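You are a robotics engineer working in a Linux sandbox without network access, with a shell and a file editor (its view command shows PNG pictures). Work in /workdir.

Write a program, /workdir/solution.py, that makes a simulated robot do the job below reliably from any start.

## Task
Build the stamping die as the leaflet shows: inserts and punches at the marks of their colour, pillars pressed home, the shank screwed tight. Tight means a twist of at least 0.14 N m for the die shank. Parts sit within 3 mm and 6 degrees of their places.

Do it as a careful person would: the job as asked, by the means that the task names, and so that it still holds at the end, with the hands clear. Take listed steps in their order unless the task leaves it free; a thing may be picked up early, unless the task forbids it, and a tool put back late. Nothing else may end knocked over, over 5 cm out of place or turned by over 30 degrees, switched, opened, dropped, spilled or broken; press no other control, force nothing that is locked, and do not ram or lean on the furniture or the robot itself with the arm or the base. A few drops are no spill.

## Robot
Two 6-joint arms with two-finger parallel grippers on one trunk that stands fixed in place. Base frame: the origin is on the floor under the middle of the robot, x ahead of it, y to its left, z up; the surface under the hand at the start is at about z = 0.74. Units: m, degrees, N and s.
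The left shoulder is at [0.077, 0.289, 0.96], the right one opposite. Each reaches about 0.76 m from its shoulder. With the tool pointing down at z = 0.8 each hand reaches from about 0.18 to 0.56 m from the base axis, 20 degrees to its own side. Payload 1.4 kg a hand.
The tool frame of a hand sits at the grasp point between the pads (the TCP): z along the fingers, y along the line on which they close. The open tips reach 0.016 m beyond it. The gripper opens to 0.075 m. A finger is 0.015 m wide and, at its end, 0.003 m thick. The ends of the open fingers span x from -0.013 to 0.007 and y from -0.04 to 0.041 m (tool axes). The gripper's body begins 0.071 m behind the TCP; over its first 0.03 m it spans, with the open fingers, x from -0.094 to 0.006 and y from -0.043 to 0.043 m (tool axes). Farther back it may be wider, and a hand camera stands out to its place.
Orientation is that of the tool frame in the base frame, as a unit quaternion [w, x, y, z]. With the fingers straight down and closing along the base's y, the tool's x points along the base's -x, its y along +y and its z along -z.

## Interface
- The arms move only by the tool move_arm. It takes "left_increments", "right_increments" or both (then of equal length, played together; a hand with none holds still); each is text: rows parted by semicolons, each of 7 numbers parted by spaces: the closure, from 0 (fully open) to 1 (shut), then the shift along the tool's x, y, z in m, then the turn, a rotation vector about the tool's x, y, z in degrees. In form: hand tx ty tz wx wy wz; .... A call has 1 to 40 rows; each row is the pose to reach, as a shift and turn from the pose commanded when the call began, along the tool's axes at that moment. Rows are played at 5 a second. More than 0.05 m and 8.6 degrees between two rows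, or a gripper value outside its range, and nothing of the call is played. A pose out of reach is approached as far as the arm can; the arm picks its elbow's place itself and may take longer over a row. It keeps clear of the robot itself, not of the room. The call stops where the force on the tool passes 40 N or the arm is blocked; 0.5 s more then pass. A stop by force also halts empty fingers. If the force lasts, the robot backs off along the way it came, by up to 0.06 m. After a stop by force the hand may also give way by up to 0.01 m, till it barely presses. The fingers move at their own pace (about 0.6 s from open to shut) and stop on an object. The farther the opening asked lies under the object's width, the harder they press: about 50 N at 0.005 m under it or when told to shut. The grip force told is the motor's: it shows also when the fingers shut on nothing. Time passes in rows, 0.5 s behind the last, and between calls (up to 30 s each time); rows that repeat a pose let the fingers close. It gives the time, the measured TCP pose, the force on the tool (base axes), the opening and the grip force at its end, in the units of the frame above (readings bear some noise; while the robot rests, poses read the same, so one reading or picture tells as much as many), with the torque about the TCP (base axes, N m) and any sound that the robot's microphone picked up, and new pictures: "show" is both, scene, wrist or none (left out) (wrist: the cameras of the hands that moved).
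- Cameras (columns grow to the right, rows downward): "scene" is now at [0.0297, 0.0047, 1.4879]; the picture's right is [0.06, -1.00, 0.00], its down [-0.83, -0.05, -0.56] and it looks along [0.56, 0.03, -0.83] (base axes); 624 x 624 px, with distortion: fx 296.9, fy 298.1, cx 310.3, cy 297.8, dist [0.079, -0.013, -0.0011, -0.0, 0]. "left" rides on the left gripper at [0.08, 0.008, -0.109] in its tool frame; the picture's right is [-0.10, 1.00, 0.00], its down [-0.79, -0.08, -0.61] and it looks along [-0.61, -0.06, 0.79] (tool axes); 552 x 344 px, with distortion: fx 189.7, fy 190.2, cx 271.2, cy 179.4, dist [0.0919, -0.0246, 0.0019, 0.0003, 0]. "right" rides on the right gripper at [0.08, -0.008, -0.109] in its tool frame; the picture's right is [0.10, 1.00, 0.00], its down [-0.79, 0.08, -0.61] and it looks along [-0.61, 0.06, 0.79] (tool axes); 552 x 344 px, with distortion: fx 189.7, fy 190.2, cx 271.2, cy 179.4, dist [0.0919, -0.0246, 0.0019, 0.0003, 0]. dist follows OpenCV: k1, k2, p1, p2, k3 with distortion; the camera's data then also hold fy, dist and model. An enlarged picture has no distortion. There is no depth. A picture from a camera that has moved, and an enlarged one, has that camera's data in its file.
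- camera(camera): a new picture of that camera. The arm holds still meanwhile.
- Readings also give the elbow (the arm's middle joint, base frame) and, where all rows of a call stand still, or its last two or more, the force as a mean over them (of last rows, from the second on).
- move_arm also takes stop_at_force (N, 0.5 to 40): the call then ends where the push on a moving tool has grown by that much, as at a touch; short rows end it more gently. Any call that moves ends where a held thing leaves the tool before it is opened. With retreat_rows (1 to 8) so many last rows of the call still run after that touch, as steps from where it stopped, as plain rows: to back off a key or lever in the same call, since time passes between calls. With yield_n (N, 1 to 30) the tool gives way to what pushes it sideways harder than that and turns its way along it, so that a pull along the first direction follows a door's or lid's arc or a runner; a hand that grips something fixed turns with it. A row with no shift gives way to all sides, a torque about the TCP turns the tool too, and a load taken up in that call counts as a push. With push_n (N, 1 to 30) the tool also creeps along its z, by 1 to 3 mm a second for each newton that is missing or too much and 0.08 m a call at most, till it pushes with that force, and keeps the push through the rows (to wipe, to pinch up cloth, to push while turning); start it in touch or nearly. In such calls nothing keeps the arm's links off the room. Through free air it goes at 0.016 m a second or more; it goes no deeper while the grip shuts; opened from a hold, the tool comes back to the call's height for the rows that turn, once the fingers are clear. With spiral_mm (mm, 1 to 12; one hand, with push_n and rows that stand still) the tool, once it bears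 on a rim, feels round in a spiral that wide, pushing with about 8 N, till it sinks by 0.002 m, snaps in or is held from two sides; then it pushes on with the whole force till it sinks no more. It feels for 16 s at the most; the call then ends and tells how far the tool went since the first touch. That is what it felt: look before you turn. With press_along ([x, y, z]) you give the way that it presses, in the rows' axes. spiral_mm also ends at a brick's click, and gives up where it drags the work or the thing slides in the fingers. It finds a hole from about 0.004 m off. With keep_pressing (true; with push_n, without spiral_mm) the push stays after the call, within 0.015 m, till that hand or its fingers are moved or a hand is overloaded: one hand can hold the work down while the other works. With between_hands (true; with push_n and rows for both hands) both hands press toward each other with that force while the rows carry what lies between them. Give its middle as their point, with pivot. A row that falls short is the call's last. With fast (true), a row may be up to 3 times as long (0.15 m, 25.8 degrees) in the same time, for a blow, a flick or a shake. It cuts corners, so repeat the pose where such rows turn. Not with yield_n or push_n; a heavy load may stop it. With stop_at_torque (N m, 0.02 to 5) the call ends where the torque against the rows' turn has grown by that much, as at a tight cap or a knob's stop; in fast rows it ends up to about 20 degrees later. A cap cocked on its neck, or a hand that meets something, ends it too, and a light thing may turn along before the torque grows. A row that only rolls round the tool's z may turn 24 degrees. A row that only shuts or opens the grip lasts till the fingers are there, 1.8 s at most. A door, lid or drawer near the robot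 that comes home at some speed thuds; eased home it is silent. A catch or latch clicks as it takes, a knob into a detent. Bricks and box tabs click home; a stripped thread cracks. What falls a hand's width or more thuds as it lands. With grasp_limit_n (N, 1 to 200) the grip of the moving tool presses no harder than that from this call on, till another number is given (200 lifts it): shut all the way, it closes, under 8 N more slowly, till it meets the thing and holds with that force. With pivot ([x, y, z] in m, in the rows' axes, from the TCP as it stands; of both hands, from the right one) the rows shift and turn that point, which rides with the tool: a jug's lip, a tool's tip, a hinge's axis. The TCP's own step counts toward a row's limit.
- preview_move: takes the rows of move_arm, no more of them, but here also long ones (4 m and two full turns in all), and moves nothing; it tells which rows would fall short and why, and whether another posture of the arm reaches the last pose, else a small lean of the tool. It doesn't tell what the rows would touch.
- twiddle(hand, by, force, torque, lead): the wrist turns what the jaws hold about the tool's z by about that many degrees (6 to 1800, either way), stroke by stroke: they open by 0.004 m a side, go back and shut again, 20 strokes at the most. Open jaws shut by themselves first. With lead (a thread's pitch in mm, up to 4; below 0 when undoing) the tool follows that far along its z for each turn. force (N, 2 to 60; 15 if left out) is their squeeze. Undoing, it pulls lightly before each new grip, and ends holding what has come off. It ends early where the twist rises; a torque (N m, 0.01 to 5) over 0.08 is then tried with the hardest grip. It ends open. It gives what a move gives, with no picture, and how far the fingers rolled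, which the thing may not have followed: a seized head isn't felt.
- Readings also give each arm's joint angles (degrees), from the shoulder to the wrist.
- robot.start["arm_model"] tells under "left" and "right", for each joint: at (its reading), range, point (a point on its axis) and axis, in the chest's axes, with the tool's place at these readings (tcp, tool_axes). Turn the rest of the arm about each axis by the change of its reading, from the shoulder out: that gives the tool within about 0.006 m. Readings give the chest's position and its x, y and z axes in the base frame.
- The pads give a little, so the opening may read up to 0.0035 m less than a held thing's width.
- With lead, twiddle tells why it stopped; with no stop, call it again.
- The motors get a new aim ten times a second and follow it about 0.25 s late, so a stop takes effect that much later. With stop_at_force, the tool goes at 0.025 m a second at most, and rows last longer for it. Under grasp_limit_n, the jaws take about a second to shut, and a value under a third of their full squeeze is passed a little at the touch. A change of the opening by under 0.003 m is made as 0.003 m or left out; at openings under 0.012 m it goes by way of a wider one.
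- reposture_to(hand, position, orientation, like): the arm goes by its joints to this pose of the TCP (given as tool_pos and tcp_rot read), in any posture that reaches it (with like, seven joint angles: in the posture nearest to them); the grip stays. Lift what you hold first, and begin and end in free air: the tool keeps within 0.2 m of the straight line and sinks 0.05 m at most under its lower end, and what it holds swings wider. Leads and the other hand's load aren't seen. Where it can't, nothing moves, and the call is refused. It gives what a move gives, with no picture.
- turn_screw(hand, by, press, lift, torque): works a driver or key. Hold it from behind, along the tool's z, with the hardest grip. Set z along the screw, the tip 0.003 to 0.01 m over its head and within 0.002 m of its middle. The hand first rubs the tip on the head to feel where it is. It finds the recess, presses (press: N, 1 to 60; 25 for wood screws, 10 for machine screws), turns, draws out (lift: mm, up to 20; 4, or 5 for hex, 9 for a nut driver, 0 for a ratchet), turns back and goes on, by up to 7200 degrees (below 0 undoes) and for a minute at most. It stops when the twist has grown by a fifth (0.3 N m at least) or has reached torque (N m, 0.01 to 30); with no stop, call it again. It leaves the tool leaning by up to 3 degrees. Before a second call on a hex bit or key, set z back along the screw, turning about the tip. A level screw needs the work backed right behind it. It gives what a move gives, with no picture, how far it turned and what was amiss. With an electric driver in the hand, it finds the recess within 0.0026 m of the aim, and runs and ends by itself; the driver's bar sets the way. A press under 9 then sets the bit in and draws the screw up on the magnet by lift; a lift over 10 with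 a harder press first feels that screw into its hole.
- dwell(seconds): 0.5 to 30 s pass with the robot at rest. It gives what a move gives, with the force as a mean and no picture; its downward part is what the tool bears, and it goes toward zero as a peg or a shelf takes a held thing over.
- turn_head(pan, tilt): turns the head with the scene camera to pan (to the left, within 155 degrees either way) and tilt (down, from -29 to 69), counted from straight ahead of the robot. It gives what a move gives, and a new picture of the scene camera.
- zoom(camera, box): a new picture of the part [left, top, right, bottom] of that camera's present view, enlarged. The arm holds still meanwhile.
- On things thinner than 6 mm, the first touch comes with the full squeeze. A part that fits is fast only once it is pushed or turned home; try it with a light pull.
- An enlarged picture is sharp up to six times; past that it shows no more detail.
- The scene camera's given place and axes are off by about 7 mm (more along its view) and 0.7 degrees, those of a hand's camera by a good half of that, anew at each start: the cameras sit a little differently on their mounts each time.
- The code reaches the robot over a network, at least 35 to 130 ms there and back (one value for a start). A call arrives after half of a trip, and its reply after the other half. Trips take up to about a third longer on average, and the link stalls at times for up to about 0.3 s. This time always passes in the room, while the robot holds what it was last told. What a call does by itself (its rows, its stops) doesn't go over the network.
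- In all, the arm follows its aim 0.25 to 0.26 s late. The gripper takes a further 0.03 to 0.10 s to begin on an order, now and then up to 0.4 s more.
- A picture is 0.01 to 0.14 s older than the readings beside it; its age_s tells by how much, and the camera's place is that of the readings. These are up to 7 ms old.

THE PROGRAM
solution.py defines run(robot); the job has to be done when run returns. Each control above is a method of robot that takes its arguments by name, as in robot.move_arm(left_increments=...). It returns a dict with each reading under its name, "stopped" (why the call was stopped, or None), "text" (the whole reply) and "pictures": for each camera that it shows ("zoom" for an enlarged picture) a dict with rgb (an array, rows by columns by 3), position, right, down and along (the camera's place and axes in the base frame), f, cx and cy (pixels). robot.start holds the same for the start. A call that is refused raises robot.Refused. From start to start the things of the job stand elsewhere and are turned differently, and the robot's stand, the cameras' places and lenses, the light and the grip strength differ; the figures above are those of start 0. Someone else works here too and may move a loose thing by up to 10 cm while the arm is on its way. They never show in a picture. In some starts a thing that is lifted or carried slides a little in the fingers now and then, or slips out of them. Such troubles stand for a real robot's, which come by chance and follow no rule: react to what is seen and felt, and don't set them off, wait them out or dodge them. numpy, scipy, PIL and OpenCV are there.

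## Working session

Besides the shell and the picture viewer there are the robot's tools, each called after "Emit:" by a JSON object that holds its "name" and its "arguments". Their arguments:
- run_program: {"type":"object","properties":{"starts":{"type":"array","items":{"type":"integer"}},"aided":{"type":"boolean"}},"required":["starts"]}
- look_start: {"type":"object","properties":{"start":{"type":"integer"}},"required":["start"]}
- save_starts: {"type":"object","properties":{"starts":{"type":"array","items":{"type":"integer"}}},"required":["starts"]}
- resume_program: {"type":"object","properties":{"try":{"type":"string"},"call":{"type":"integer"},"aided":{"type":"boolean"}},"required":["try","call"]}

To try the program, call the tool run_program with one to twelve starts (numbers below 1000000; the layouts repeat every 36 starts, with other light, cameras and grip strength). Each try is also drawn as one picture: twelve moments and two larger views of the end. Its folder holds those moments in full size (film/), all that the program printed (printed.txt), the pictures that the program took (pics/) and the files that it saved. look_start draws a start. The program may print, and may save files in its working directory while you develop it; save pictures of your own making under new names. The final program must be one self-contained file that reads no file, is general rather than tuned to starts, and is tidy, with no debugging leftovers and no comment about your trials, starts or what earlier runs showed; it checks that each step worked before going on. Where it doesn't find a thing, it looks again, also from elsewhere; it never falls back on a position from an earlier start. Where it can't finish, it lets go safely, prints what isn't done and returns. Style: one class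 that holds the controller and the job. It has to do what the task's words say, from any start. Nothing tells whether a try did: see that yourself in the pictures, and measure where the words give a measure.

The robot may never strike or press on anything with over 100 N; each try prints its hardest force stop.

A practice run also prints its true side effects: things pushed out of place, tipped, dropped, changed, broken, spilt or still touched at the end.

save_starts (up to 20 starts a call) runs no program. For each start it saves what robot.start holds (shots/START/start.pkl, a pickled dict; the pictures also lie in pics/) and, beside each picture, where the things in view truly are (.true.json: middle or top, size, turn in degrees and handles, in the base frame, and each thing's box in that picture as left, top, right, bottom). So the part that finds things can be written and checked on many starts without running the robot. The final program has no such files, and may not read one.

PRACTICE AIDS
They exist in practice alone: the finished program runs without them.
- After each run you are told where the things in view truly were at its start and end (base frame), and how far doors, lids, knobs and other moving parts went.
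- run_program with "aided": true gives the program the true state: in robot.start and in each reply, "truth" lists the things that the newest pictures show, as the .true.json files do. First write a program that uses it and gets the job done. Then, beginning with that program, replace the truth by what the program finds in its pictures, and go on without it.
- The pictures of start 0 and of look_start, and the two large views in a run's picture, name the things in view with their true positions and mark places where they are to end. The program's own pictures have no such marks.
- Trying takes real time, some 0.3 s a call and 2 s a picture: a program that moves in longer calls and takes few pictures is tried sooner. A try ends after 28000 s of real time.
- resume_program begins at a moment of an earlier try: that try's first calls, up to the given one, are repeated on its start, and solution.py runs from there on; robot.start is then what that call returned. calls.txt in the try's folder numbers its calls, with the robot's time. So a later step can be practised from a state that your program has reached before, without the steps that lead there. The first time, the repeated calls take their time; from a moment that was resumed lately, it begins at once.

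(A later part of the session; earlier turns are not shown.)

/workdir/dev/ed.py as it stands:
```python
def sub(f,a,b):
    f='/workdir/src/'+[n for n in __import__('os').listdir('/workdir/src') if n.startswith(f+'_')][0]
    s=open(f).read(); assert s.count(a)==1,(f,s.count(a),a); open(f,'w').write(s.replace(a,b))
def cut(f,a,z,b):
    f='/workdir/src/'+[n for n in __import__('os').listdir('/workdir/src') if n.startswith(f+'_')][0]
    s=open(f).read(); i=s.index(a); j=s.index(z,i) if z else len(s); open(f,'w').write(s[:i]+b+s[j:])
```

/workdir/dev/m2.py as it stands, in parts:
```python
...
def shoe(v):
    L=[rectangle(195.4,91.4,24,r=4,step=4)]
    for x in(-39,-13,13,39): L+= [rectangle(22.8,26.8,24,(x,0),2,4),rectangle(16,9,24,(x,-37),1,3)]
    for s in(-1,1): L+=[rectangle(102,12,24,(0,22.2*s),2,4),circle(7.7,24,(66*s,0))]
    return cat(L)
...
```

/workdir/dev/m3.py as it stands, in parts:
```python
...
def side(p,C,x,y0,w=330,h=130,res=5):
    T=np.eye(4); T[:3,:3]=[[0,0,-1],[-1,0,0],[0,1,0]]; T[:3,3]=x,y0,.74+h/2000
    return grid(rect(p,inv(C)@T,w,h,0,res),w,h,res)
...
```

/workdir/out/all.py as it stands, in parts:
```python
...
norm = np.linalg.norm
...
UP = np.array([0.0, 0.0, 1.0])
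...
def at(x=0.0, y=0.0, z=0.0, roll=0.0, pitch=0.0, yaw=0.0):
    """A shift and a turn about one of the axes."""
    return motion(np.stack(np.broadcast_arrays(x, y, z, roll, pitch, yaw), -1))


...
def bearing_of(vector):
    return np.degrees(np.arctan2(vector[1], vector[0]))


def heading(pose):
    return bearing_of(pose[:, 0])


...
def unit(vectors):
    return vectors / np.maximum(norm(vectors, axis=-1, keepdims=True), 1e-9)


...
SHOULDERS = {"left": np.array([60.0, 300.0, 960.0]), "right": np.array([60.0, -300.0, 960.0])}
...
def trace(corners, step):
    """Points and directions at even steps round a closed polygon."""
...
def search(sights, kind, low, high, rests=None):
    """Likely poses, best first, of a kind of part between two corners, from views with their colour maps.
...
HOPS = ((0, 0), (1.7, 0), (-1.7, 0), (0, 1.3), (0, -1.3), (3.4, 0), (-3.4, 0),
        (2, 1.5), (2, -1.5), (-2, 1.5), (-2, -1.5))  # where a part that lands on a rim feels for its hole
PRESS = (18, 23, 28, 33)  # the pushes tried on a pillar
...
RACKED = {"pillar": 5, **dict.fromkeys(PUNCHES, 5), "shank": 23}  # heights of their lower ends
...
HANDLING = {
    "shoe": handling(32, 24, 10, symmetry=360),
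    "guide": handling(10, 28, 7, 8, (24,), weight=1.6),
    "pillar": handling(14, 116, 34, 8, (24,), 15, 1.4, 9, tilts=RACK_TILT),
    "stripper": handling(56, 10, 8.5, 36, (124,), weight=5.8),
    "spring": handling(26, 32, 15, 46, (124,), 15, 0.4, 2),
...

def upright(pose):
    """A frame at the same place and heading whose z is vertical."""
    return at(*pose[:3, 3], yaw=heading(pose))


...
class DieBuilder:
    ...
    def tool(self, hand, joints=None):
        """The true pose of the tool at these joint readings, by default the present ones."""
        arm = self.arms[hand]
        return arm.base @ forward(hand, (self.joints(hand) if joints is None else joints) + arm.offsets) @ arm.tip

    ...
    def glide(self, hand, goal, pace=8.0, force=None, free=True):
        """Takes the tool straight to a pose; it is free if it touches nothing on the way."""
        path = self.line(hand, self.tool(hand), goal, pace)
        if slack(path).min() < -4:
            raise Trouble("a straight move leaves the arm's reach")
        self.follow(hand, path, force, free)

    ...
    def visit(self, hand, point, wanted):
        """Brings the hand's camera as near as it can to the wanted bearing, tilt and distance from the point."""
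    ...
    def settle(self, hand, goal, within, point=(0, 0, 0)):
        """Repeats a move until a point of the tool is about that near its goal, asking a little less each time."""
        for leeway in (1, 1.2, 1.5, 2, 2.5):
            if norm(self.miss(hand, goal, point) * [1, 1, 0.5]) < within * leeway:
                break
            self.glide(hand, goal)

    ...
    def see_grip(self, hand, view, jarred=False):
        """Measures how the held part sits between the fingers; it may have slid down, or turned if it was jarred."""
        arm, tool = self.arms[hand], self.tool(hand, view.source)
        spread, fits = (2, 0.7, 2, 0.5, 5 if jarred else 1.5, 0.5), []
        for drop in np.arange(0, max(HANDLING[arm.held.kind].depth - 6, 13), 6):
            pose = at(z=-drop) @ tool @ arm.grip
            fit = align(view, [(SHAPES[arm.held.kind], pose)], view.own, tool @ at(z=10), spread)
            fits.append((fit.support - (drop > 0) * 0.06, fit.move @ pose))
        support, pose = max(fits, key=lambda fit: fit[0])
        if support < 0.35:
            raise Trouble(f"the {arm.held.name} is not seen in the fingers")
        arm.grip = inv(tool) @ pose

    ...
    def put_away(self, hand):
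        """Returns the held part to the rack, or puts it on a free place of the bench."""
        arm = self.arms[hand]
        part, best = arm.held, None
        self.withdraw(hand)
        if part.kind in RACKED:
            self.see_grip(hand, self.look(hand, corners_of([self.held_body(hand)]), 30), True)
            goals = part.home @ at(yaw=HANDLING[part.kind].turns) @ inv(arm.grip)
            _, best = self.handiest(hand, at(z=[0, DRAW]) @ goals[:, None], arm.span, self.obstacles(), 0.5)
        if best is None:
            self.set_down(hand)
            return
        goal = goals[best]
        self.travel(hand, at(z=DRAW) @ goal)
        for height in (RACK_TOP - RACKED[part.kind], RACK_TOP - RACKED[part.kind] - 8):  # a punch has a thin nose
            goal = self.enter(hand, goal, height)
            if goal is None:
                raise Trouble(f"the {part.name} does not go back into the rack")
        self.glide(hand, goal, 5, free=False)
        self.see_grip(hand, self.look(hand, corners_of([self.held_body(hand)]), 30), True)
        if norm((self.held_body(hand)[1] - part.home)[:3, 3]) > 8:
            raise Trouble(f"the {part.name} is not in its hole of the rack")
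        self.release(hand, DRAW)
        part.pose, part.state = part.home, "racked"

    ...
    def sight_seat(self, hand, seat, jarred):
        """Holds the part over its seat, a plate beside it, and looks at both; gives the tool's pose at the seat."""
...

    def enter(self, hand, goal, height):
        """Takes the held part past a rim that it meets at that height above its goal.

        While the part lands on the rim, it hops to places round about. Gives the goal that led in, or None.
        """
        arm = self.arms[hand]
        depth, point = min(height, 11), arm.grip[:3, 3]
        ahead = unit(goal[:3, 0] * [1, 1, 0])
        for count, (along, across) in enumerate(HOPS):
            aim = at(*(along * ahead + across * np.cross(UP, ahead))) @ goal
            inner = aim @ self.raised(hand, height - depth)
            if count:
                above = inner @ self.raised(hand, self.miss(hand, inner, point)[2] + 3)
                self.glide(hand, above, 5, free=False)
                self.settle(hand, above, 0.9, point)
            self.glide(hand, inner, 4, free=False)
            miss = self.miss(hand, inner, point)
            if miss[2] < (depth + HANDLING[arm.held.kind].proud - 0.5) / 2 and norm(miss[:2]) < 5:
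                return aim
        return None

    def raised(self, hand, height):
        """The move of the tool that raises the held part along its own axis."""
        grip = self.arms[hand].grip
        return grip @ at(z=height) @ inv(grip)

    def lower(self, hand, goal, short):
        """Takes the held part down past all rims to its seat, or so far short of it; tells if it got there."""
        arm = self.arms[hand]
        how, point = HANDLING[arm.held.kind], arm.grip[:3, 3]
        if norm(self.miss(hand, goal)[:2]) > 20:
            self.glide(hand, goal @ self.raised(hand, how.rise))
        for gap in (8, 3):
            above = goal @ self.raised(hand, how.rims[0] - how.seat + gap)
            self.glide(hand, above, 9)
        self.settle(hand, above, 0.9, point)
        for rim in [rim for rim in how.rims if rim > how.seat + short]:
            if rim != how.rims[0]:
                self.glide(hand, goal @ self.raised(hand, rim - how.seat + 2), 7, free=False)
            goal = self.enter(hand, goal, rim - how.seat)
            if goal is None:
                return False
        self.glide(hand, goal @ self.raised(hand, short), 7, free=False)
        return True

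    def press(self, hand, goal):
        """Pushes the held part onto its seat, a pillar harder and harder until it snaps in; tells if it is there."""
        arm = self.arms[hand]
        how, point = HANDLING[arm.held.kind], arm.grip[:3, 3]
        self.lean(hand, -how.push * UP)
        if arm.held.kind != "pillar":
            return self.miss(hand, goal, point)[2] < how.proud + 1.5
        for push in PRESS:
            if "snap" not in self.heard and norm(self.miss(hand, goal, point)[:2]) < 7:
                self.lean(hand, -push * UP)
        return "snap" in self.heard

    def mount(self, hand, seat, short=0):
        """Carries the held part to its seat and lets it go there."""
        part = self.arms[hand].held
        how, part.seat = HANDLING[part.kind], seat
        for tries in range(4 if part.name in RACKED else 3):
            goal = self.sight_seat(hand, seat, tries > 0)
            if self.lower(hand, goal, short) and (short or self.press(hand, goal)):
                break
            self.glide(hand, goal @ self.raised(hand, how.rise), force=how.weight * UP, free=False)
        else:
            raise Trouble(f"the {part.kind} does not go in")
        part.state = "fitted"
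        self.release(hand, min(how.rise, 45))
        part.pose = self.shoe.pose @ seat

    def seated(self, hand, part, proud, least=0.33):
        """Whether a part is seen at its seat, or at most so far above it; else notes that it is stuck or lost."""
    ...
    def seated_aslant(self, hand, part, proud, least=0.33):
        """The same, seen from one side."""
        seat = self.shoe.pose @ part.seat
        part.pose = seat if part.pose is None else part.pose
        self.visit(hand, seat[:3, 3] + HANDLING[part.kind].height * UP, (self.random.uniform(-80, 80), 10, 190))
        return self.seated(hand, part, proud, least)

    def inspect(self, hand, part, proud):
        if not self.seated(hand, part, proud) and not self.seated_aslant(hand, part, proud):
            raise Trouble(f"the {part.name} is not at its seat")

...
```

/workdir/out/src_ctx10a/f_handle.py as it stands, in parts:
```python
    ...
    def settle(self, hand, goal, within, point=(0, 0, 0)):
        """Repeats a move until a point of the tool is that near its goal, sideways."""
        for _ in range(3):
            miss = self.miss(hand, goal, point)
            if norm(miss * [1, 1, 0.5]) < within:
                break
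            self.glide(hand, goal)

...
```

```bash
cd /workdir; cat > dev/t5.py <<'E'
import re,glob,sys,collections,numpy as np,pickle
R=collections.defaultdict(collections.Counter)
for d in sorted(glob.glob('/workdir/runs/0[56]*/trace.txt')):
    run=d.split('/')[-2]
    if int(run[:3])<int(sys.argv[1]): continue
    n=0;hops=0;C=0;row=[]
    for l in open(d):
        if '] see_die' in l: C=0
        m=re.search(r'\] glide \[(.*)\] C',l)
        if m and float(m[1].split()[2])>5: C+=1
        m=re.search(r'\] enter (.*) (left|right) (.*)',l)
        if m:
            k=m[1].split()[-1]; R[k][C]+=1
            if k in('insert','guide'): row.append(f'{k[0]}{m[2][0]}{C}')
            C=0
    print(run,*row)
for k,c in R.items(): print(k,sorted(c.items()))
E
python3 dev/t5.py 59
```

```text
059_start127 il0 ir0 ir0 il0 gl0 gl0
059_start163 il0 ir0 ir0 il0 gl0 gl0
059_start54 ir0 ir0 ir0 il0 gl0 gl0
059_start56 ir0 il0 ir0 il0 gl0 gl0
059_start61 ir0 il0 ir0 il0 gl0 gl0
059_start95 ir0 ir0 ir0 il0 gl0 gl0
060_start188 ir0 il0 ir0 ir0 gl0 gl0
060_start192 ir0 ir0 ir0 ir0 gl0 gl0
060_start199 il0 ir0 ir0 il0 gl0 gl0
060_start90 ir0 ir0 ir0 ir0 gl0 gl0
060_start92 ir0 il0 ir0 il0 gl0 gl0
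060_start93 ir0 ir0 ir0 ir0 gl0 gl0
060_start94 ir0 ir0 ir0 ir0 gl0 gl0 gl0 gl0
060_start97 ir0 ir0 ir0 il0 gl0 gl0
061_start126 ir0 il0 ir0 ir0 gl0 gl0
061_start128 ir0 il0 ir0 il0 gl0 gl0
061_start129 ir0 ir0 ir0 ir0 gl0 gl0 gl0 gl0 gl0
061_start156 ir0 ir0 ir0 ir0 gl0 gl0
061_start192 ir0 ir0 ir0 ir0 gl0 gl0
061_start90 ir0 ir0 ir0 ir0 gl0 gl0
061_start92 ir0 il0 ir0 il0 gl0 gl0
061_start94 ir0 ir0 ir0 ir0 gl0 gl0
062_start111 ir0 ir0 ir0 ir0 gl0 gl0
062_start112 ir0 il0 ir0 il0 gl0 gl0
062_start113 ir0 il0 ir0 ir0 gl0 gl0
062_start114 ir0 il0 ir0 il0 gl0 gl0
062_start115 ir0 il0 ir0 ir0 gl0 gl0
062_start117 ir0 il0 ir0 ir0 gl0 gl0
062_start123 il0 il0 ir0 ir0 gl0 gl0 gl0 gl0
062_start124 ir0 il0 ir0 ir0 gl0 gl0
insert [(0, 120)]
guide [(0, 67)]
pillar [(0, 73)]
stripper [(0, 60)]
spring [(0, 53)]
bush [(0, 52)]
holder [(0, 52)]
punch [(0, 206)]
plate [(0, 25)]
shank [(0, 27)]
```

```bash
cd /workdir; grep -m3 "glide" runs/062_start115/trace.txt; grep "^\[329 " runs/062_start115/trace.txt; cat dev/tg; ALL=1 dev/tg 062_start115 296 326 200 | grep -v "travel\|TROUBLE"; python3 dev/vf.py 062_start115 282r 282 287 288r 288 292
```

```text
[48 t138 f171] glide   [ 0.7 -0.8  0.4]  53.7
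[49 t139 f171] glide   [-0.2  0.6 -0.4]  31.8
[51 t142 f171] glide   [0.2 1.4 0.3]  43.5
[329 t645 f288] glide   [1.5 0.9 8. ] C 118.0
#!/bin/bash
# tg RUN a b [width] : condensed trace for calls a..b ; ALL=1 keeps moves
f=$(ls -d /workdir/runs/$1* | head -1)/trace.txt
P="glide|travel |lean|TEXT|see_die|free_hands| take | enter .*\[-?0\. +-?0\. +-?0\.\]"; [ -n "$ALL" ] && P="stops so far: [0-9]+$"
awk -F'[][ ]' -v a=${2:-0} -v b=${3:-99999} '$2>=a && $2<=b' $f | awk -v p="$P" '/!!/ || $0 !~ p' 2>/dev/null | sed -E 's/np.float64\(([0-9.]+)\)/\1/g; s/array//g; s/ +/ /g' | cut -c1-${4:-150}
[296 t606 f288] glide [-0.6 0.2 -0.1] 123.9
[297 t608 f288] glide [2.6 1.5 9.3] C 119.3
[298 t609 f288] glide [0.9 0. 0.6] C 122.9
[299 t610 f288] glide [ 1.6 -0.7 0.7] 122.9
[300 t611 f288] glide [-0.6 0.4 0.7] 123.0
[301 t612 f288] glide [0.8 1.9 9.8] C 119.7
[302 t614 f288] glide [-0.6 -1.1 -2.3] C 120.5
[303 t615 f288] glide [-1.7 -0.3 -1.7] 121.0
[304 t616 f288] glide [-0.6 -0.8 -0.7] 122.0
[305 t617 f288] glide [0.7 1.9 1.9] 124.7
[306 t618 f288] glide [ 0.7 -1.1 -0. ] 122.7
[307 t619 f288] glide [1.8 1.3 9.5] C 119.4
[308 t620 f288] glide [ 1.3 0.5 -0.2] C 122.2
[309 t621 f288] glide [ 1.2 -0.4 -0.4] 122.0
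[310 t622 f288] glide [-1. 0.4 0.6] 123.0
[311 t624 f288] glide [-0.8 0.7 9.4] C 119.4
[312 t625 f288] glide [-1.5 -1.6 -1.3] C 121.1
[313 t626 f288] glide [ 1.3 1. -0.4] 121.9
[314 t627 f288] glide [-1.2 0.8 -0.7] 121.6
[315 t628 f288] glide [ 0.9 -0.6 0.6] 122.9
[316 t630 f288] glide [ 0.2 -0.3 9.5] C 119.5
[317 t630 f288] glide [-0.3 -1.3 -1.1] C 121.3
[318 t631 f288] glide [ 0.4 -0.8 0.3] 122.8
[319 t633 f288] glide [-0.1 1. 9.6] C 119.5
[320 t634 f288] glide [-1.1 -0.7 -1.6] C 120.9
[321 t635 f288] glide [-0.2 0.2 -0.7] 121.9
[322 t636 f288] glide [1.9 1.2 9.4] C 119.3
[323 t638 f288] glide [ 0.2 -0.8 -0.6] C 121.8
[324 t639 f288] glide [ 0.1 -0.7 -0.7] 121.7
[325 t640 f288] glide [ 2.5 -0.3 9. ] C 118.9
[326 t641 f288] glide [-0.9 -0.4 -1. ] C 120.9
```

View /workdir/out/m.png

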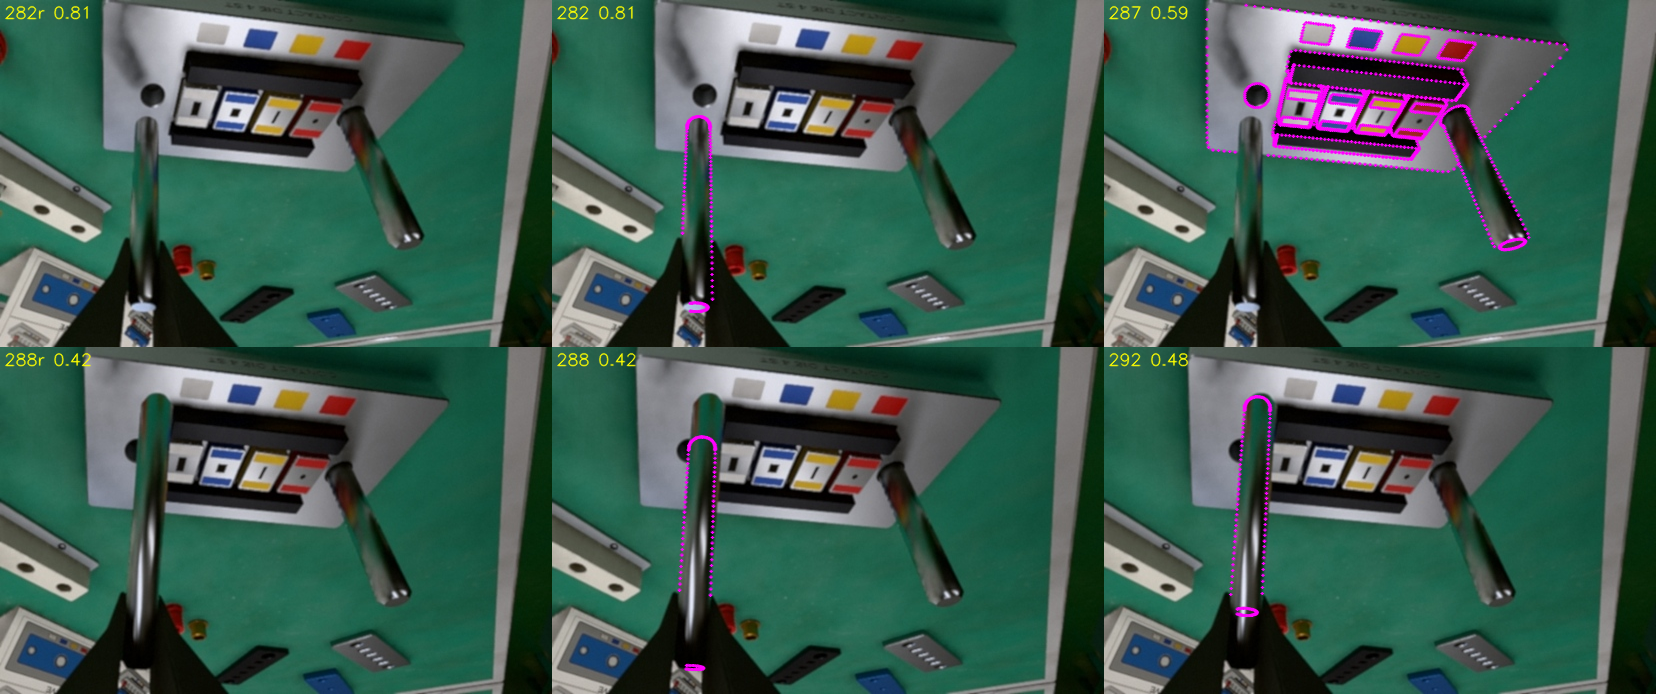

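```bash
cd /workdir; sed -i 's/glide \\\[/glide +\\[/' dev/t5.py; python3 dev/t5.py 57 | tail -48
```

```text
057_start19 ir0 ir0 il7 il1 gl0 gl0
057_start55 il0 ir5 ir1 il0 gl0 gl0
057_start57 ir1 ir3 ir0 ir0 gl2 gl0
057_start58 ir1 ir0 ir0 ir2 gl0 gl0
057_start59 ir0 ir0 ir0 il0 gl0 gl0
057_start60 ir0 il0 ir1 ir0 gl0 gl0
057_start91 ir0 ir1 ir0 ir5 gl0 gl2
057_start96 ir0 il0 ir1 ir1 gl0 gl0
059_start127 il0 ir1 ir0 il0 gl0 gl0
059_start163 il0 ir5 ir1 il1 gl0 gl0
059_start54 ir1 ir2 ir1 il0 gl0 gl0
059_start56 ir0 il2 ir0 il2 gl1 gl0
059_start61 ir0 il0 ir0 il0 gl0 gl0
059_start95 ir0 ir0 ir0 il0 gl0 gl0
060_start188 ir2 il0 ir0 ir0 gl0 gl1
060_start192 ir1 ir1 ir0 ir0 gl0 gl3
060_start199 il0 ir5 ir1 il0 gl0 gl0
060_start90 ir0 ir0 ir3 ir5 gl2 gl0
060_start92 ir5 il2 ir1 il0 gl0 gl0
060_start93 ir0 ir0 ir0 ir0 gl0 gl0
060_start94 ir0 ir2 ir0 ir2 gl1 gl0 gl1 gl0
060_start97 ir0 ir0 ir0 il0 gl0 gl1
061_start126 ir1 il0 ir0 ir5 gl0 gl0
061_start128 ir0 il0 ir0 il0 gl1 gl1
061_start129 ir0 ir0 ir0 ir1 gl1 gl0 gl0 gl0 gl0
061_start156 ir1 ir1 ir1 ir0 gl0 gl0
061_start192 ir0 ir0 ir0 ir0 gl1 gl4
061_start90 ir0 ir0 ir0 ir0 gl0 gl0
061_start92 ir0 il3 ir0 il2 gl1 gl0
061_start94 ir0 ir4 ir1 ir0 gl0 gl0
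062_start111 ir1 ir0 ir0 ir0 gl0 gl0
062_start112 ir2 il0 ir0 il0 gl1 gl4
062_start113 ir0 il0 ir0 ir0 gl0 gl0
062_start114 ir3 il0 ir1 il0 gl2 gl0
062_start115 ir0 il0 ir0 ir0 gl0 gl0
062_start117 ir0 il0 ir0 ir0 gl2 gl0
062_start123 il5 il1 ir0 ir0 gl0 gl0 gl0 gl0
062_start124 ir1 il0 ir1 ir0 gl0 gl0
insert [(0, 100), (1, 28), (2, 10), (3, 4), (4, 1), (5, 8), (7, 1)]
guide [(0, 64), (1, 11), (2, 5), (3, 1), (4, 2)]
pillar [(0, 75), (1, 2), (2, 4), (3, 1), (5, 1), (7, 1), (10, 1), (11, 2)]
stripper [(0, 65), (4, 1)]
spring [(0, 64), (2, 1)]
bush [(0, 64)]
holder [(0, 63), (1, 1)]
punch [(0, 228), (1, 10), (3, 2), (4, 1), (5, 1), (6, 3), (12, 1)]
plate [(0, 28), (1, 1), (5, 1)]
shank [(0, 17), (1, 15)]
```

```bash
cd /workdir; cat > dev/e28.py <<'E'
from ed import *
sub('f','''        for drop in np.arange(0, max(HANDLING[arm.held.kind].depth - 6, 13), 6):''','''        for drop in np.arange(0, HANDLING[arm.held.kind].depth - 1, 6):''')
sub('f','''            goal = self.enter(hand, goal, height)
''','''            goal = self.enter(hand, goal, height, HOPS[:3] if part.kind == "pillar" else HOPS)
''')
cut('g','''    def enter(self''','''    def raised(self''','''    def enter(self, hand, goal, height, hops):
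        """Takes the held part past a rim that it meets at that height above its goal.

        While the part lands on the rim, it hops to places round about. Gives the goal that led in, or None.
        """
        arm = self.arms[hand]
        depth, landed, point = min(height, 11), min(height, 11), arm.grip[:3, 3]
        if arm.held.kind == "guide":  # with one end on the rim it tips, and so goes half the way
            depth, landed = height, height / 2 - 1
        for count, hop in enumerate(hops):
            aim = hopped(goal, hop)
            inner = aim @ self.raised(hand, height - depth)
            if count:
                above = inner @ self.raised(hand, self.miss(hand, inner, point)[2] + 3)
                self.glide(hand, above, 5, free=False)
                self.settle(hand, above, 0.9, point)
            self.glide(hand, inner, 4, free=False)
            miss = self.miss(hand, inner, point)
            if miss[2] < (landed + HANDLING[arm.held.kind].proud - 0.5) / 2 and norm(miss[:2]) < 5:
                return aim
        return None

''')
sub('g','''            goal = self.enter(hand, goal, rim - how.seat)
''','''            goal = self.enter(hand, goal, rim - how.seat, HOPS[:1] if arm.held.kind == "pillar" else HOPS)
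''')
sub('g','''            if "snap" not in self.heard and norm(self.miss(hand, goal, point)[:2]) < 7:
''','''            miss = self.miss(hand, goal, point)
            if "snap" not in self.heard and norm(miss[:2]) < 7 and miss[2] < 8:
''')
sub('g','''        for tries in range(4 if part.name in RACKED else 3):
            goal = self.sight_seat(hand, seat, tries > 0)
''','''        # Each landing on the rim swings a pillar in the fingers, so it is looked at anew for each hop.
        for tries, hop in enumerate(HOPS[:7] if part.name == "pillar" else HOPS[:1] * (3 + (part.name in RACKED))):
            goal = hopped(self.sight_seat(hand, seat, tries > 0), hop)
''')
sub('g','''        """The same, seen from one side."""
        seat = self.shoe.pose @ part.seat
        part.pose = seat if part.pose is None else part.pose
        self.visit(hand, seat[:3, 3] + HANDLING[part.kind].height * UP, (self.random.uniform(-80, 80), 10, 190))
''','''        """The same, seen from one side; a guide shows its slant only across its length."""
        seat, bearing = self.shoe.pose @ part.seat, self.random.uniform(-80, 80)
        if part.name == "guide":
            bearing = (heading(seat) - bearing_of(seat[:3, 3] - SHOULDERS[hand])) % 180 - 90 + bearing / 4
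        part.pose = seat if part.pose is None else part.pose
        self.visit(hand, seat[:3, 3] + HANDLING[part.kind].height * UP, (bearing, 10, 190))
''')
sub('g','''        if not self.seated(hand, part, proud) and not self.seated_aslant(hand, part, proud):
''','''        first_look = self.seated_aslant if part.name == "guide" else self.seated
        if not first_look(hand, part, proud) and not self.seated_aslant(hand, part, proud):
''')
sub('d','''def upright(pose):''','''def hopped(tool, hop):
    """A pose of the tool shifted on the level, along its x and across that."""
    ahead = unit(tool[:3, 0] * [1, 1, 0])
    return at(*(hop[0] * ahead + hop[1] * np.cross(UP, ahead))) @ tool


def upright(pose):''')
sub('d','''        (2, 1.5), (2, -1.5), (-2, 1.5), (-2, -1.5))  # where''','''        (2, 1.5), (2, -1.5), (-2, 1.5), (-2, -1.5), (5, 0))  # where''')
E
cd dev; python3 e28.py; cd ..; python3 dev/lib.py;  awk 'length>120{print FILENAME": "FNR}' src/*; grep -n "enter\|'lower'" dev/trace.py dev/harness.py | head; grep -h "] lean\|] press pillar" runs/06[0-2]*/trace.txt | grep -B3 "press pillar" | head -0; grep -h -A1 "enter pillar" runs/0[56]*/trace.txt | grep glide | awk -F'[][]' '{split($4,a," "); print a[3]}' | sort -n | awk '{v[NR]=$1} END{for(i=1;i<=20;i++) printf "%s ", v[int(NR*i/20)]; print NR}'
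```

```text
dev/trace.py:13:traced('enter',lambda b,r,F,h,g,ht:(b.arms[h].held.kind,h,None if r is None else (inv(g)@r)[:3,3].round(1)))
-0.2 0.3 0.6 0.8 0.9 1.1 1.2 1.3 1.4 1.5 1.5 1.6 1.7 1.8 2. 2.1 2.2 2.6 2.8 11.3 148
```

```bash
cd /workdir; sed -i "s/traced('enter',lambda b,r,F,h,g,ht:/traced('enter',lambda b,r,F,h,g,ht,hops:/" dev/trace.py
```

```text
(no output)
```

Emit:
{"name": "run_program", "arguments": {"starts": [123,115,130,131,132,133,144,145]}}

```text
start 123: the program ran to its end; ended at 1265 s after 743 calls; force stops 0; side effects: none; picture: runs/063_start123/film.png
truly, at the start (base frame, m): die shoe middle [0.491, 0.165, 0.752], turned 173.0 degrees; strip guide middle [0.626, 0.481, 0.754], turned -167.0 degrees; die spring middle [0.573, -0.047, 0.756], turned -122.0 degrees; bronze bush middle [0.395, -0.106, 0.751], turned 148.0 degrees; strip guide middle [0.4, 0.058, 0.754], turned -158.0 degrees; die spring middle [0.339, -0.214, 0.756], turned 106.0 degrees; bronze bush middle [0.654, -0.246, 0.751], turned -17.0 degrees; pilot insert middle [0.332, -0.108, 0.752], turned -100.0 degrees; pilot punch middle [0.54, -0.282, 0.778], turned -90.0 degrees; slot insert middle [0.475, -0.053, 0.752], turned -20.0 degrees; slot punch middle [0.54, -0.199, 0.779], turned -90.0 degrees; form insert middle [0.44, -0.196, 0.752], turned 151.0 degrees; form punch middle [0.54, -0.324, 0.778], turned -90.0 degrees; parting insert middle [0.459, -0.103, 0.752], turned -136.0 degrees; parting punch middle [0.54, -0.24, 0.778], turned -90.0 degrees; stripper plate middle [0.306, 0.373, 0.745], turned -68.0 degrees
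truly, at the end (base frame, m): die shoe middle [0.349, 0.004, 0.752], turned 173.0 degrees; strip guide middle [0.346, -0.018, 0.762], turned 173.0 degrees; die spring middle [0.283, 0.012, 0.802], turned -92.0 degrees; bronze bush middle [0.414, -0.004, 0.829], turned 161.0 degrees; strip guide middle [0.351, 0.025, 0.762], turned 173.0 degrees; die spring middle [0.414, -0.004, 0.802], turned 126.0 degrees; pilot insert middle [0.387, -0.001, 0.76], turned 172.0 degrees; pilot punch middle [0.387, -0.002, 0.81], turned 173.0 degrees; slot insert middle [0.361, 0.003, 0.76], turned -7.0 degrees; slot punch middle [0.361, 0.002, 0.81], turned 173.0 degrees; form insert middle [0.335, 0.005, 0.76], turned 173.0 degrees; form punch middle [0.336, 0.005, 0.81], turned -7.0 degrees; parting insert middle [0.31, 0.009, 0.76], turned 173.0 degrees; parting punch middle [0.31, 0.008, 0.81], turned 173.0 degrees; stripper plate middle [0.349, 0.004, 0.781], turned -7.0 degrees; punch plate middle [0.348, 0.004, 0.827], turned 173.0 degrees
The die is built.
[743 t1265 f410] real 1021 cpu 83

start 115: the program ran to its end; ended at 1513 s after 823 calls; force stops 0; side effects: none; picture: runs/063_start115/film.png
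truly, at the start (base frame, m): die shoe middle [0.319, 0.215, 0.752], turned -49.0 degrees; strip guide middle [0.498, 0.561, 0.754], turned -124.0 degrees; die spring middle [0.332, -0.081, 0.756], turned -116.0 degrees; bronze bush middle [0.465, 0.237, 0.751], turned 89.0 degrees; strip guide middle [0.519, 0.263, 0.754], turned 86.0 degrees; die spring middle [0.263, 0.039, 0.756], turned 179.0 degrees; bronze bush middle [0.246, -0.067, 0.751], turned -58.0 degrees; pilot insert middle [0.331, -0.137, 0.752], turned -13.0 degrees; pilot punch middle [0.49, -0.132, 0.778], turned -90.0 degrees; slot insert middle [0.43, 0.018, 0.752], turned 83.0 degrees; slot punch middle [0.49, -0.049, 0.779], turned -90.0 degrees; form insert middle [0.435, -0.205, 0.752], turned -34.0 degrees; form punch middle [0.49, -0.174, 0.778], turned -90.0 degrees; parting insert middle [0.348, 0.012, 0.752], turned 116.0 degrees; parting punch middle [0.49, -0.09, 0.778], turned -90.0 degrees; stripper plate middle [0.312, 0.493, 0.745], turned -82.0 degrees
truly, at the end (base frame, m): die shoe middle [0.303, 0.049, 0.752], turned -50.0 degrees; strip guide middle [0.32, 0.063, 0.762], turned -50.0 degrees; die spring middle [0.26, 0.099, 0.802], turned -96.0 degrees; bronze bush middle [0.345, -0.002, 0.829], turned 44.0 degrees; strip guide middle [0.286, 0.035, 0.762], turned -50.0 degrees; die spring middle [0.345, -0.002, 0.802], turned -166.0 degrees; bronze bush middle [0.26, 0.099, 0.829], turned -25.0 degrees; pilot insert middle [0.277, 0.078, 0.76], turned 130.0 degrees; pilot punch middle [0.277, 0.079, 0.81], turned -50.0 degrees; slot insert middle [0.294, 0.059, 0.76], turned 130.0 degrees; slot punch middle [0.294, 0.059, 0.81], turned -51.0 degrees; form insert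 middle [0.311, 0.039, 0.76], turned 130.0 degrees; form punch middle [0.31, 0.039, 0.81], turned -48.0 degrees; parting insert middle [0.327, 0.019, 0.76], turned -50.0 degrees; parting punch middle [0.327, 0.018, 0.81], turned -50.0 degrees; stripper plate middle [0.303, 0.049, 0.781], turned 130.0 degrees
The die is built.
[823 t1513 f493] real 1195 cpu 189

start 130: the program ran to its end; ended at 1210 s after 711 calls; force stops 0; side effects: none; picture: runs/063_start130/film.png
truly, at the start (base frame, m): die shoe middle [0.515, 0.057, 0.752], turned -92.0 degrees; strip guide middle [0.239, 0.407, 0.754], turned 53.0 degrees; die spring middle [0.352, -0.035, 0.756], turned -39.0 degrees; bronze bush middle [0.553, -0.087, 0.751], turned -175.0 degrees; strip guide middle [0.605, 0.384, 0.754], turned 60.0 degrees; die spring middle [0.414, -0.433, 0.756], turned 86.0 degrees; bronze bush middle [0.361, -0.201, 0.751], turned -8.0 degrees; pilot insert middle [0.24, -0.139, 0.752], turned -128.0 degrees; pilot punch middle [0.49, -0.282, 0.778], turned -90.0 degrees; slot insert middle [0.238, 0.035, 0.752], turned 64.0 degrees; slot punch middle [0.49, -0.199, 0.779], turned -90.0 degrees; form insert middle [0.355, -0.325, 0.752], turned 28.0 degrees; form punch middle [0.49, -0.324, 0.778], turned -90.0 degrees; parting insert middle [0.226, -0.028, 0.752], turned -169.0 degrees; parting punch middle [0.49, -0.24, 0.778], turned -90.0 degrees; stripper plate middle [0.249, 0.167, 0.745], turned -83.0 degrees
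truly, at the end (base frame, m): die shoe middle [0.367, 0.002, 0.752], turned -92.0 degrees; strip guide middle [0.345, 0.002, 0.762], turned -92.0 degrees; die spring middle [0.37, 0.067, 0.802], turned 24.0 degrees; strip guide middle [0.389, 0.001, 0.762], turned -92.0 degrees; die spring middle [0.365, -0.064, 0.802], turned 145.0 degrees; bronze bush middle [0.369, 0.067, 0.829], turned 18.0 degrees; pilot insert middle [0.368, 0.04, 0.76], turned -91.0 degrees; pilot punch middle [0.368, 0.04, 0.81], turned -91.0 degrees; slot insert middle [0.367, 0.014, 0.76], turned 88.0 degrees; slot punch middle [0.367, 0.014, 0.81], turned -92.0 degrees; form insert middle [0.367, -0.011, 0.76], turned 89.0 degrees; form punch middle [0.366, -0.012, 0.81], turned 88.0 degrees; parting insert middle [0.366, -0.037, 0.76], turned -92.0 degrees; parting punch middle [0.366, -0.038, 0.81], turned -91.0 degrees; stripper plate middle [0.367, 0.001, 0.781], turned -92.0 degrees; punch plate middle [0.367, 0.001, 0.827], turned 88.0 degrees
The die is built.
[711 t1210 f404] real 938 cpu 77

start 131: the program ran to its end; ended at 1382 s after 779 calls; force stops 0; side effects: none; picture: runs/063_start131/film.png
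truly, at the start (base frame, m): die shoe middle [0.41, 0.185, 0.752], turned -80.0 degrees; strip guide middle [0.567, 0.28, 0.754], turned -153.0 degrees; die spring middle [0.379, -0.201, 0.756], turned 80.0 degrees; bronze bush middle [0.361, -0.269, 0.751], turned 74.0 degrees; strip guide middle [0.729, 0.414, 0.754], turned -47.0 degrees; die spring middle [0.324, -0.052, 0.756], turned -144.0 degrees; bronze bush middle [0.716, -0.187, 0.751], turned 131.0 degrees; pilot insert middle [0.407, -0.148, 0.752], turned -62.0 degrees; pilot punch middle [0.54, -0.232, 0.778], turned -90.0 degrees; slot insert middle [0.481, -0.05, 0.752], turned -94.0 degrees; slot punch middle [0.54, -0.149, 0.779], turned -90.0 degrees; form insert middle [0.468, -0.239, 0.752], turned -162.0 degrees; form punch middle [0.54, -0.274, 0.778], turned -90.0 degrees; parting insert middle [0.425, -0.023, 0.752], turned -49.0 degrees; parting punch middle [0.54, -0.19, 0.778], turned -90.0 degrees; stripper plate middle [0.303, 0.314, 0.745], turned -88.0 degrees
truly, at the end (base frame, m): die shoe middle [0.304, 0.042, 0.752], turned -81.0 degrees; strip guide middle [0.282, 0.039, 0.762], turned 99.0 degrees; die spring middle [0.314, -0.022, 0.802], turned 116.0 degrees; bronze bush middle [0.294, 0.107, 0.829], turned 130.0 degrees; die spring middle [0.293, 0.108, 0.802], turned -140.0 degrees; pilot insert middle [0.298, 0.081, 0.76], turned 99.0 degrees; pilot punch middle [0.298, 0.08, 0.81], turned -81.0 degrees; slot insert middle [0.302, 0.056, 0.76], turned -81.0 degrees; slot punch middle [0.302, 0.055, 0.81], turned -81.0 degrees; form insert middle [0.306, 0.03, 0.76], turned -80.0 degrees; form punch middle [0.306, 0.029, 0.81], turned -81.0 degrees; parting insert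 middle [0.31, 0.004, 0.76], turned -81.0 degrees; parting punch middle [0.31, 0.003, 0.81], turned -81.0 degrees; stripper plate middle [0.304, 0.042, 0.781], turned 99.0 degrees; punch plate middle [0.304, 0.042, 0.827], turned 99.0 degrees; top plate middle [0.304, 0.042, 0.851], turned 99.0 degrees
The die is built.
[779 t1382 f460] real 1046 cpu 91

start 132: the program ran to its end; ended at 1465 s after 800 calls; force stops 0; side effects: none; picture: runs/063_start132/film.png
truly, at the start (base frame, m): die shoe middle [0.353, 0.21, 0.752], turned 90.0 degrees; strip guide middle [0.578, 0.261, 0.754], turned -138.0 degrees; die spring middle [0.308, 0.041, 0.756], turned 17.0 degrees; bronze bush middle [0.559, -0.042, 0.751], turned -103.0 degrees; strip guide middle [0.576, 0.37, 0.754], turned 83.0 degrees; die spring middle [0.55, 0.179, 0.756], turned -142.0 degrees; bronze bush middle [0.239, 0.254, 0.751], turned -24.0 degrees; pilot insert middle [0.334, -0.056, 0.752], turned 18.0 degrees; pilot punch middle [0.49, -0.132, 0.778], turned -90.0 degrees; slot insert middle [0.552, 0.109, 0.752], turned 103.0 degrees; slot punch middle [0.49, -0.049, 0.779], turned -90.0 degrees; form insert middle [0.338, -0.105, 0.752], turned -4.0 degrees; form punch middle [0.49, -0.174, 0.778], turned -90.0 degrees; parting insert middle [0.318, -0.004, 0.752], turned -104.0 degrees; parting punch middle [0.49, -0.09, 0.778], turned -90.0 degrees; stripper plate middle [0.238, 0.484, 0.745], turned 84.0 degrees
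truly, at the end (base frame, m): die shoe middle [0.304, 0.047, 0.752], turned 90.0 degrees; strip guide middle [0.326, 0.047, 0.762], turned 90.0 degrees; die spring middle [0.304, -0.019, 0.802], turned 8.0 degrees; bronze bush middle [0.304, 0.113, 0.829], turned -63.0 degrees; strip guide middle [0.282, 0.047, 0.762], turned 90.0 degrees; die spring middle [0.304, 0.113, 0.802], turned -164.0 degrees; bronze bush middle [0.304, -0.019, 0.829], turned -90.0 degrees; pilot insert middle [0.305, 0.008, 0.76], turned 90.0 degrees; pilot punch middle [0.304, 0.007, 0.81], turned -91.0 degrees; slot insert middle [0.305, 0.034, 0.76], turned 90.0 degrees; slot punch middle [0.304, 0.033, 0.81], turned -90.0 degrees; form insert middle [0.305, 0.061, 0.76], turned 90.0 degrees; form punch middle [0.304, 0.059, 0.81], turned -90.0 degrees; parting insert middle [0.304, 0.086, 0.76], turned -90.0 degrees; parting punch middle [0.304, 0.085, 0.81], turned -90.0 degrees; stripper plate middle [0.304, 0.047, 0.781], turned -90.0 degrees
The die is built.
[800 t1465 f434] real 1099 cpu 84

start 133: the program ran to its end; ended at 1294 s after 742 calls; force stops 0; side effects: none; picture: runs/063_start133/film.png
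truly, at the start (base frame, m): die shoe middle [0.323, 0.124, 0.752], turned 74.0 degrees; strip guide middle [0.554, 0.245, 0.754], turned -98.0 degrees; die spring middle [0.657, -0.183, 0.756], turned 98.0 degrees; bronze bush middle [0.314, -0.24, 0.751], turned 52.0 degrees; strip guide middle [0.568, 0.402, 0.754], turned 85.0 degrees; die spring middle [0.599, -0.026, 0.756], turned -145.0 degrees; bronze bush middle [0.337, -0.305, 0.751], turned 40.0 degrees; pilot insert middle [0.222, -0.143, 0.752], turned -118.0 degrees; pilot punch middle [0.49, -0.232, 0.778], turned -90.0 degrees; slot insert middle [0.423, 0.075, 0.752], turned 2.0 degrees; slot punch middle [0.49, -0.149, 0.779], turned -90.0 degrees; form insert middle [0.295, -0.166, 0.752], turned -4.0 degrees; form punch middle [0.49, -0.274, 0.778], turned -90.0 degrees; parting insert middle [0.268, -0.043, 0.752], turned -51.0 degrees; parting punch middle [0.49, -0.19, 0.778], turned -90.0 degrees; stripper plate middle [0.261, 0.43, 0.745], turned -81.0 degrees
truly, at the end (base frame, m): die shoe middle [0.304, 0.047, 0.752], turned 74.0 degrees; bronze bush middle [0.285, -0.017, 0.829], turned 72.0 degrees; strip guide middle [0.282, 0.053, 0.762], turned 74.0 degrees; die spring middle [0.285, -0.017, 0.802], turned -117.0 degrees; bronze bush middle [0.322, 0.11, 0.829], turned 101.0 degrees; pilot insert middle [0.293, 0.009, 0.76], turned -106.0 degrees; pilot punch middle [0.292, 0.008, 0.81], turned -106.0 degrees; slot insert middle [0.3, 0.034, 0.76], turned -106.0 degrees; slot punch middle [0.3, 0.033, 0.81], turned -106.0 degrees; form insert middle [0.308, 0.059, 0.76], turned 74.0 degrees; form punch middle [0.307, 0.058, 0.81], turned -106.0 degrees; parting insert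 middle [0.314, 0.084, 0.76], turned -106.0 degrees; parting punch middle [0.314, 0.083, 0.81], turned -106.0 degrees; stripper plate middle [0.304, 0.046, 0.781], turned 74.0 degrees; punch plate middle [0.303, 0.046, 0.827], turned -106.0 degrees; top plate middle [0.304, 0.047, 0.851], turned -107.0 degrees
The die is built.
[742 t1294 f419] real 1028 cpu 78

start 144: the program ran to its end; ended at 1387 s after 772 calls; force stops 0; side effects: none; picture: runs/063_start144/film.png
truly, at the start (base frame, m): die shoe middle [0.366, 0.093, 0.752], turned -148.0 degrees; strip guide middle [0.702, 0.436, 0.754], turned 39.0 degrees; die spring middle [0.634, -0.172, 0.756], turned -119.0 degrees; bronze bush middle [0.427, -0.047, 0.751], turned 161.0 degrees; strip guide middle [0.591, 0.126, 0.754], turned 46.0 degrees; die spring middle [0.408, -0.101, 0.756], turned 20.0 degrees; bronze bush middle [0.653, -0.251, 0.751], turned -141.0 degrees; pilot insert middle [0.343, -0.253, 0.752], turned 129.0 degrees; pilot punch middle [0.54, -0.282, 0.778], turned -90.0 degrees; slot insert middle [0.582, -0.015, 0.752], turned 54.0 degrees; slot punch middle [0.54, -0.199, 0.779], turned -90.0 degrees; form insert middle [0.407, -0.179, 0.752], turned 7.0 degrees; form punch middle [0.54, -0.324, 0.778], turned -90.0 degrees; parting insert middle [0.352, -0.135, 0.752], turned -119.0 degrees; parting punch middle [0.54, -0.24, 0.778], turned -90.0 degrees; stripper plate middle [0.302, 0.34, 0.745], turned -85.0 degrees
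truly, at the end (base frame, m): die shoe middle [0.34, 0.012, 0.752], turned -148.0 degrees; strip guide middle [0.351, -0.006, 0.762], turned 32.0 degrees; bronze bush middle [0.396, 0.047, 0.829], turned 171.0 degrees; strip guide middle [0.328, 0.031, 0.762], turned 32.0 degrees; die spring middle [0.395, 0.047, 0.802], turned 34.0 degrees; bronze bush middle [0.284, -0.023, 0.829], turned -64.0 degrees; pilot insert middle [0.373, 0.033, 0.76], turned -148.0 degrees; slot insert middle [0.351, 0.02, 0.76], turned 32.0 degrees; form insert middle [0.328, 0.006, 0.76], turned 32.0 degrees; form punch middle [0.329, 0.005, 0.81], turned 32.0 degrees; parting insert middle [0.307, -0.008, 0.76], turned -148.0 degrees; stripper plate middle [0.34, 0.012, 0.781], turned -148.0 degrees; punch plate middle [0.34, 0.012, 0.827], turned -148.0 degrees; top plate middle [0.34, 0.012, 0.851], turned 32.0 degrees; guide pillar middle [0.396, 0.047, 0.806], turned -107.0 degrees; guide pillar middle [0.284, -0.023, 0.806], turned -58.0 degrees
The die is built.
[772 t1387 f467] real 1054 cpu 87

start 145: the program ran to its end; ended at 1349 s after 742 calls; force stops 0; side effects: none; picture: runs/063_start145/film.png
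truly, at the start (base frame, m): die shoe middle [0.322, 0.267, 0.752], turned -132.0 degrees; strip guide middle [0.662, 0.494, 0.754], turned 152.0 degrees; die spring middle [0.409, -0.076, 0.756], turned 137.0 degrees; bronze bush middle [0.42, -0.208, 0.751], turned 131.0 degrees; strip guide middle [0.485, 0.233, 0.754], turned 100.0 degrees; die spring middle [0.562, -0.047, 0.756], turned -124.0 degrees; bronze bush middle [0.31, -0.103, 0.751], turned -151.0 degrees; pilot insert middle [0.276, 0.006, 0.752], turned 126.0 degrees; pilot punch middle [0.49, -0.132, 0.778], turned -90.0 degrees; slot insert middle [0.303, 0.081, 0.752], turned -50.0 degrees; slot punch middle [0.49, -0.049, 0.779], turned -90.0 degrees; form insert middle [0.562, -0.13, 0.752], turned -32.0 degrees; form punch middle [0.49, -0.174, 0.778], turned -90.0 degrees; parting insert middle [0.411, 0.04, 0.752], turned 51.0 degrees; parting punch middle [0.49, -0.09, 0.778], turned -90.0 degrees; stripper plate middle [0.249, 0.51, 0.745], turned -75.0 degrees
truly, at the end (base frame, m): die shoe middle [0.303, 0.045, 0.752], turned -132.0 degrees; strip guide middle [0.319, 0.03, 0.762], turned 48.0 degrees; die spring middle [0.347, 0.094, 0.802], turned 149.0 degrees; bronze bush middle [0.259, -0.005, 0.829], turned 67.0 degrees; strip guide middle [0.287, 0.059, 0.762], turned 48.0 degrees; die spring middle [0.259, -0.005, 0.802], turned -100.0 degrees; bronze bush middle [0.347, 0.094, 0.829], turned -156.0 degrees; pilot insert middle [0.329, 0.073, 0.76], turned -132.0 degrees; pilot punch middle [0.329, 0.073, 0.81], turned -132.0 degrees; slot insert middle [0.312, 0.055, 0.76], turned -132.0 degrees; slot punch middle [0.311, 0.053, 0.81], turned -132.0 degrees; form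 insert middle [0.294, 0.035, 0.76], turned 48.0 degrees; form punch middle [0.294, 0.034, 0.81], turned -132.0 degrees; parting insert middle [0.277, 0.015, 0.76], turned 48.0 degrees; parting punch middle [0.277, 0.015, 0.81], turned -133.0 degrees; stripper plate middle [0.303, 0.044, 0.781], turned 48.0 degrees
The die is built.
[742 t1349 f438] real 1039 cpu 81
```

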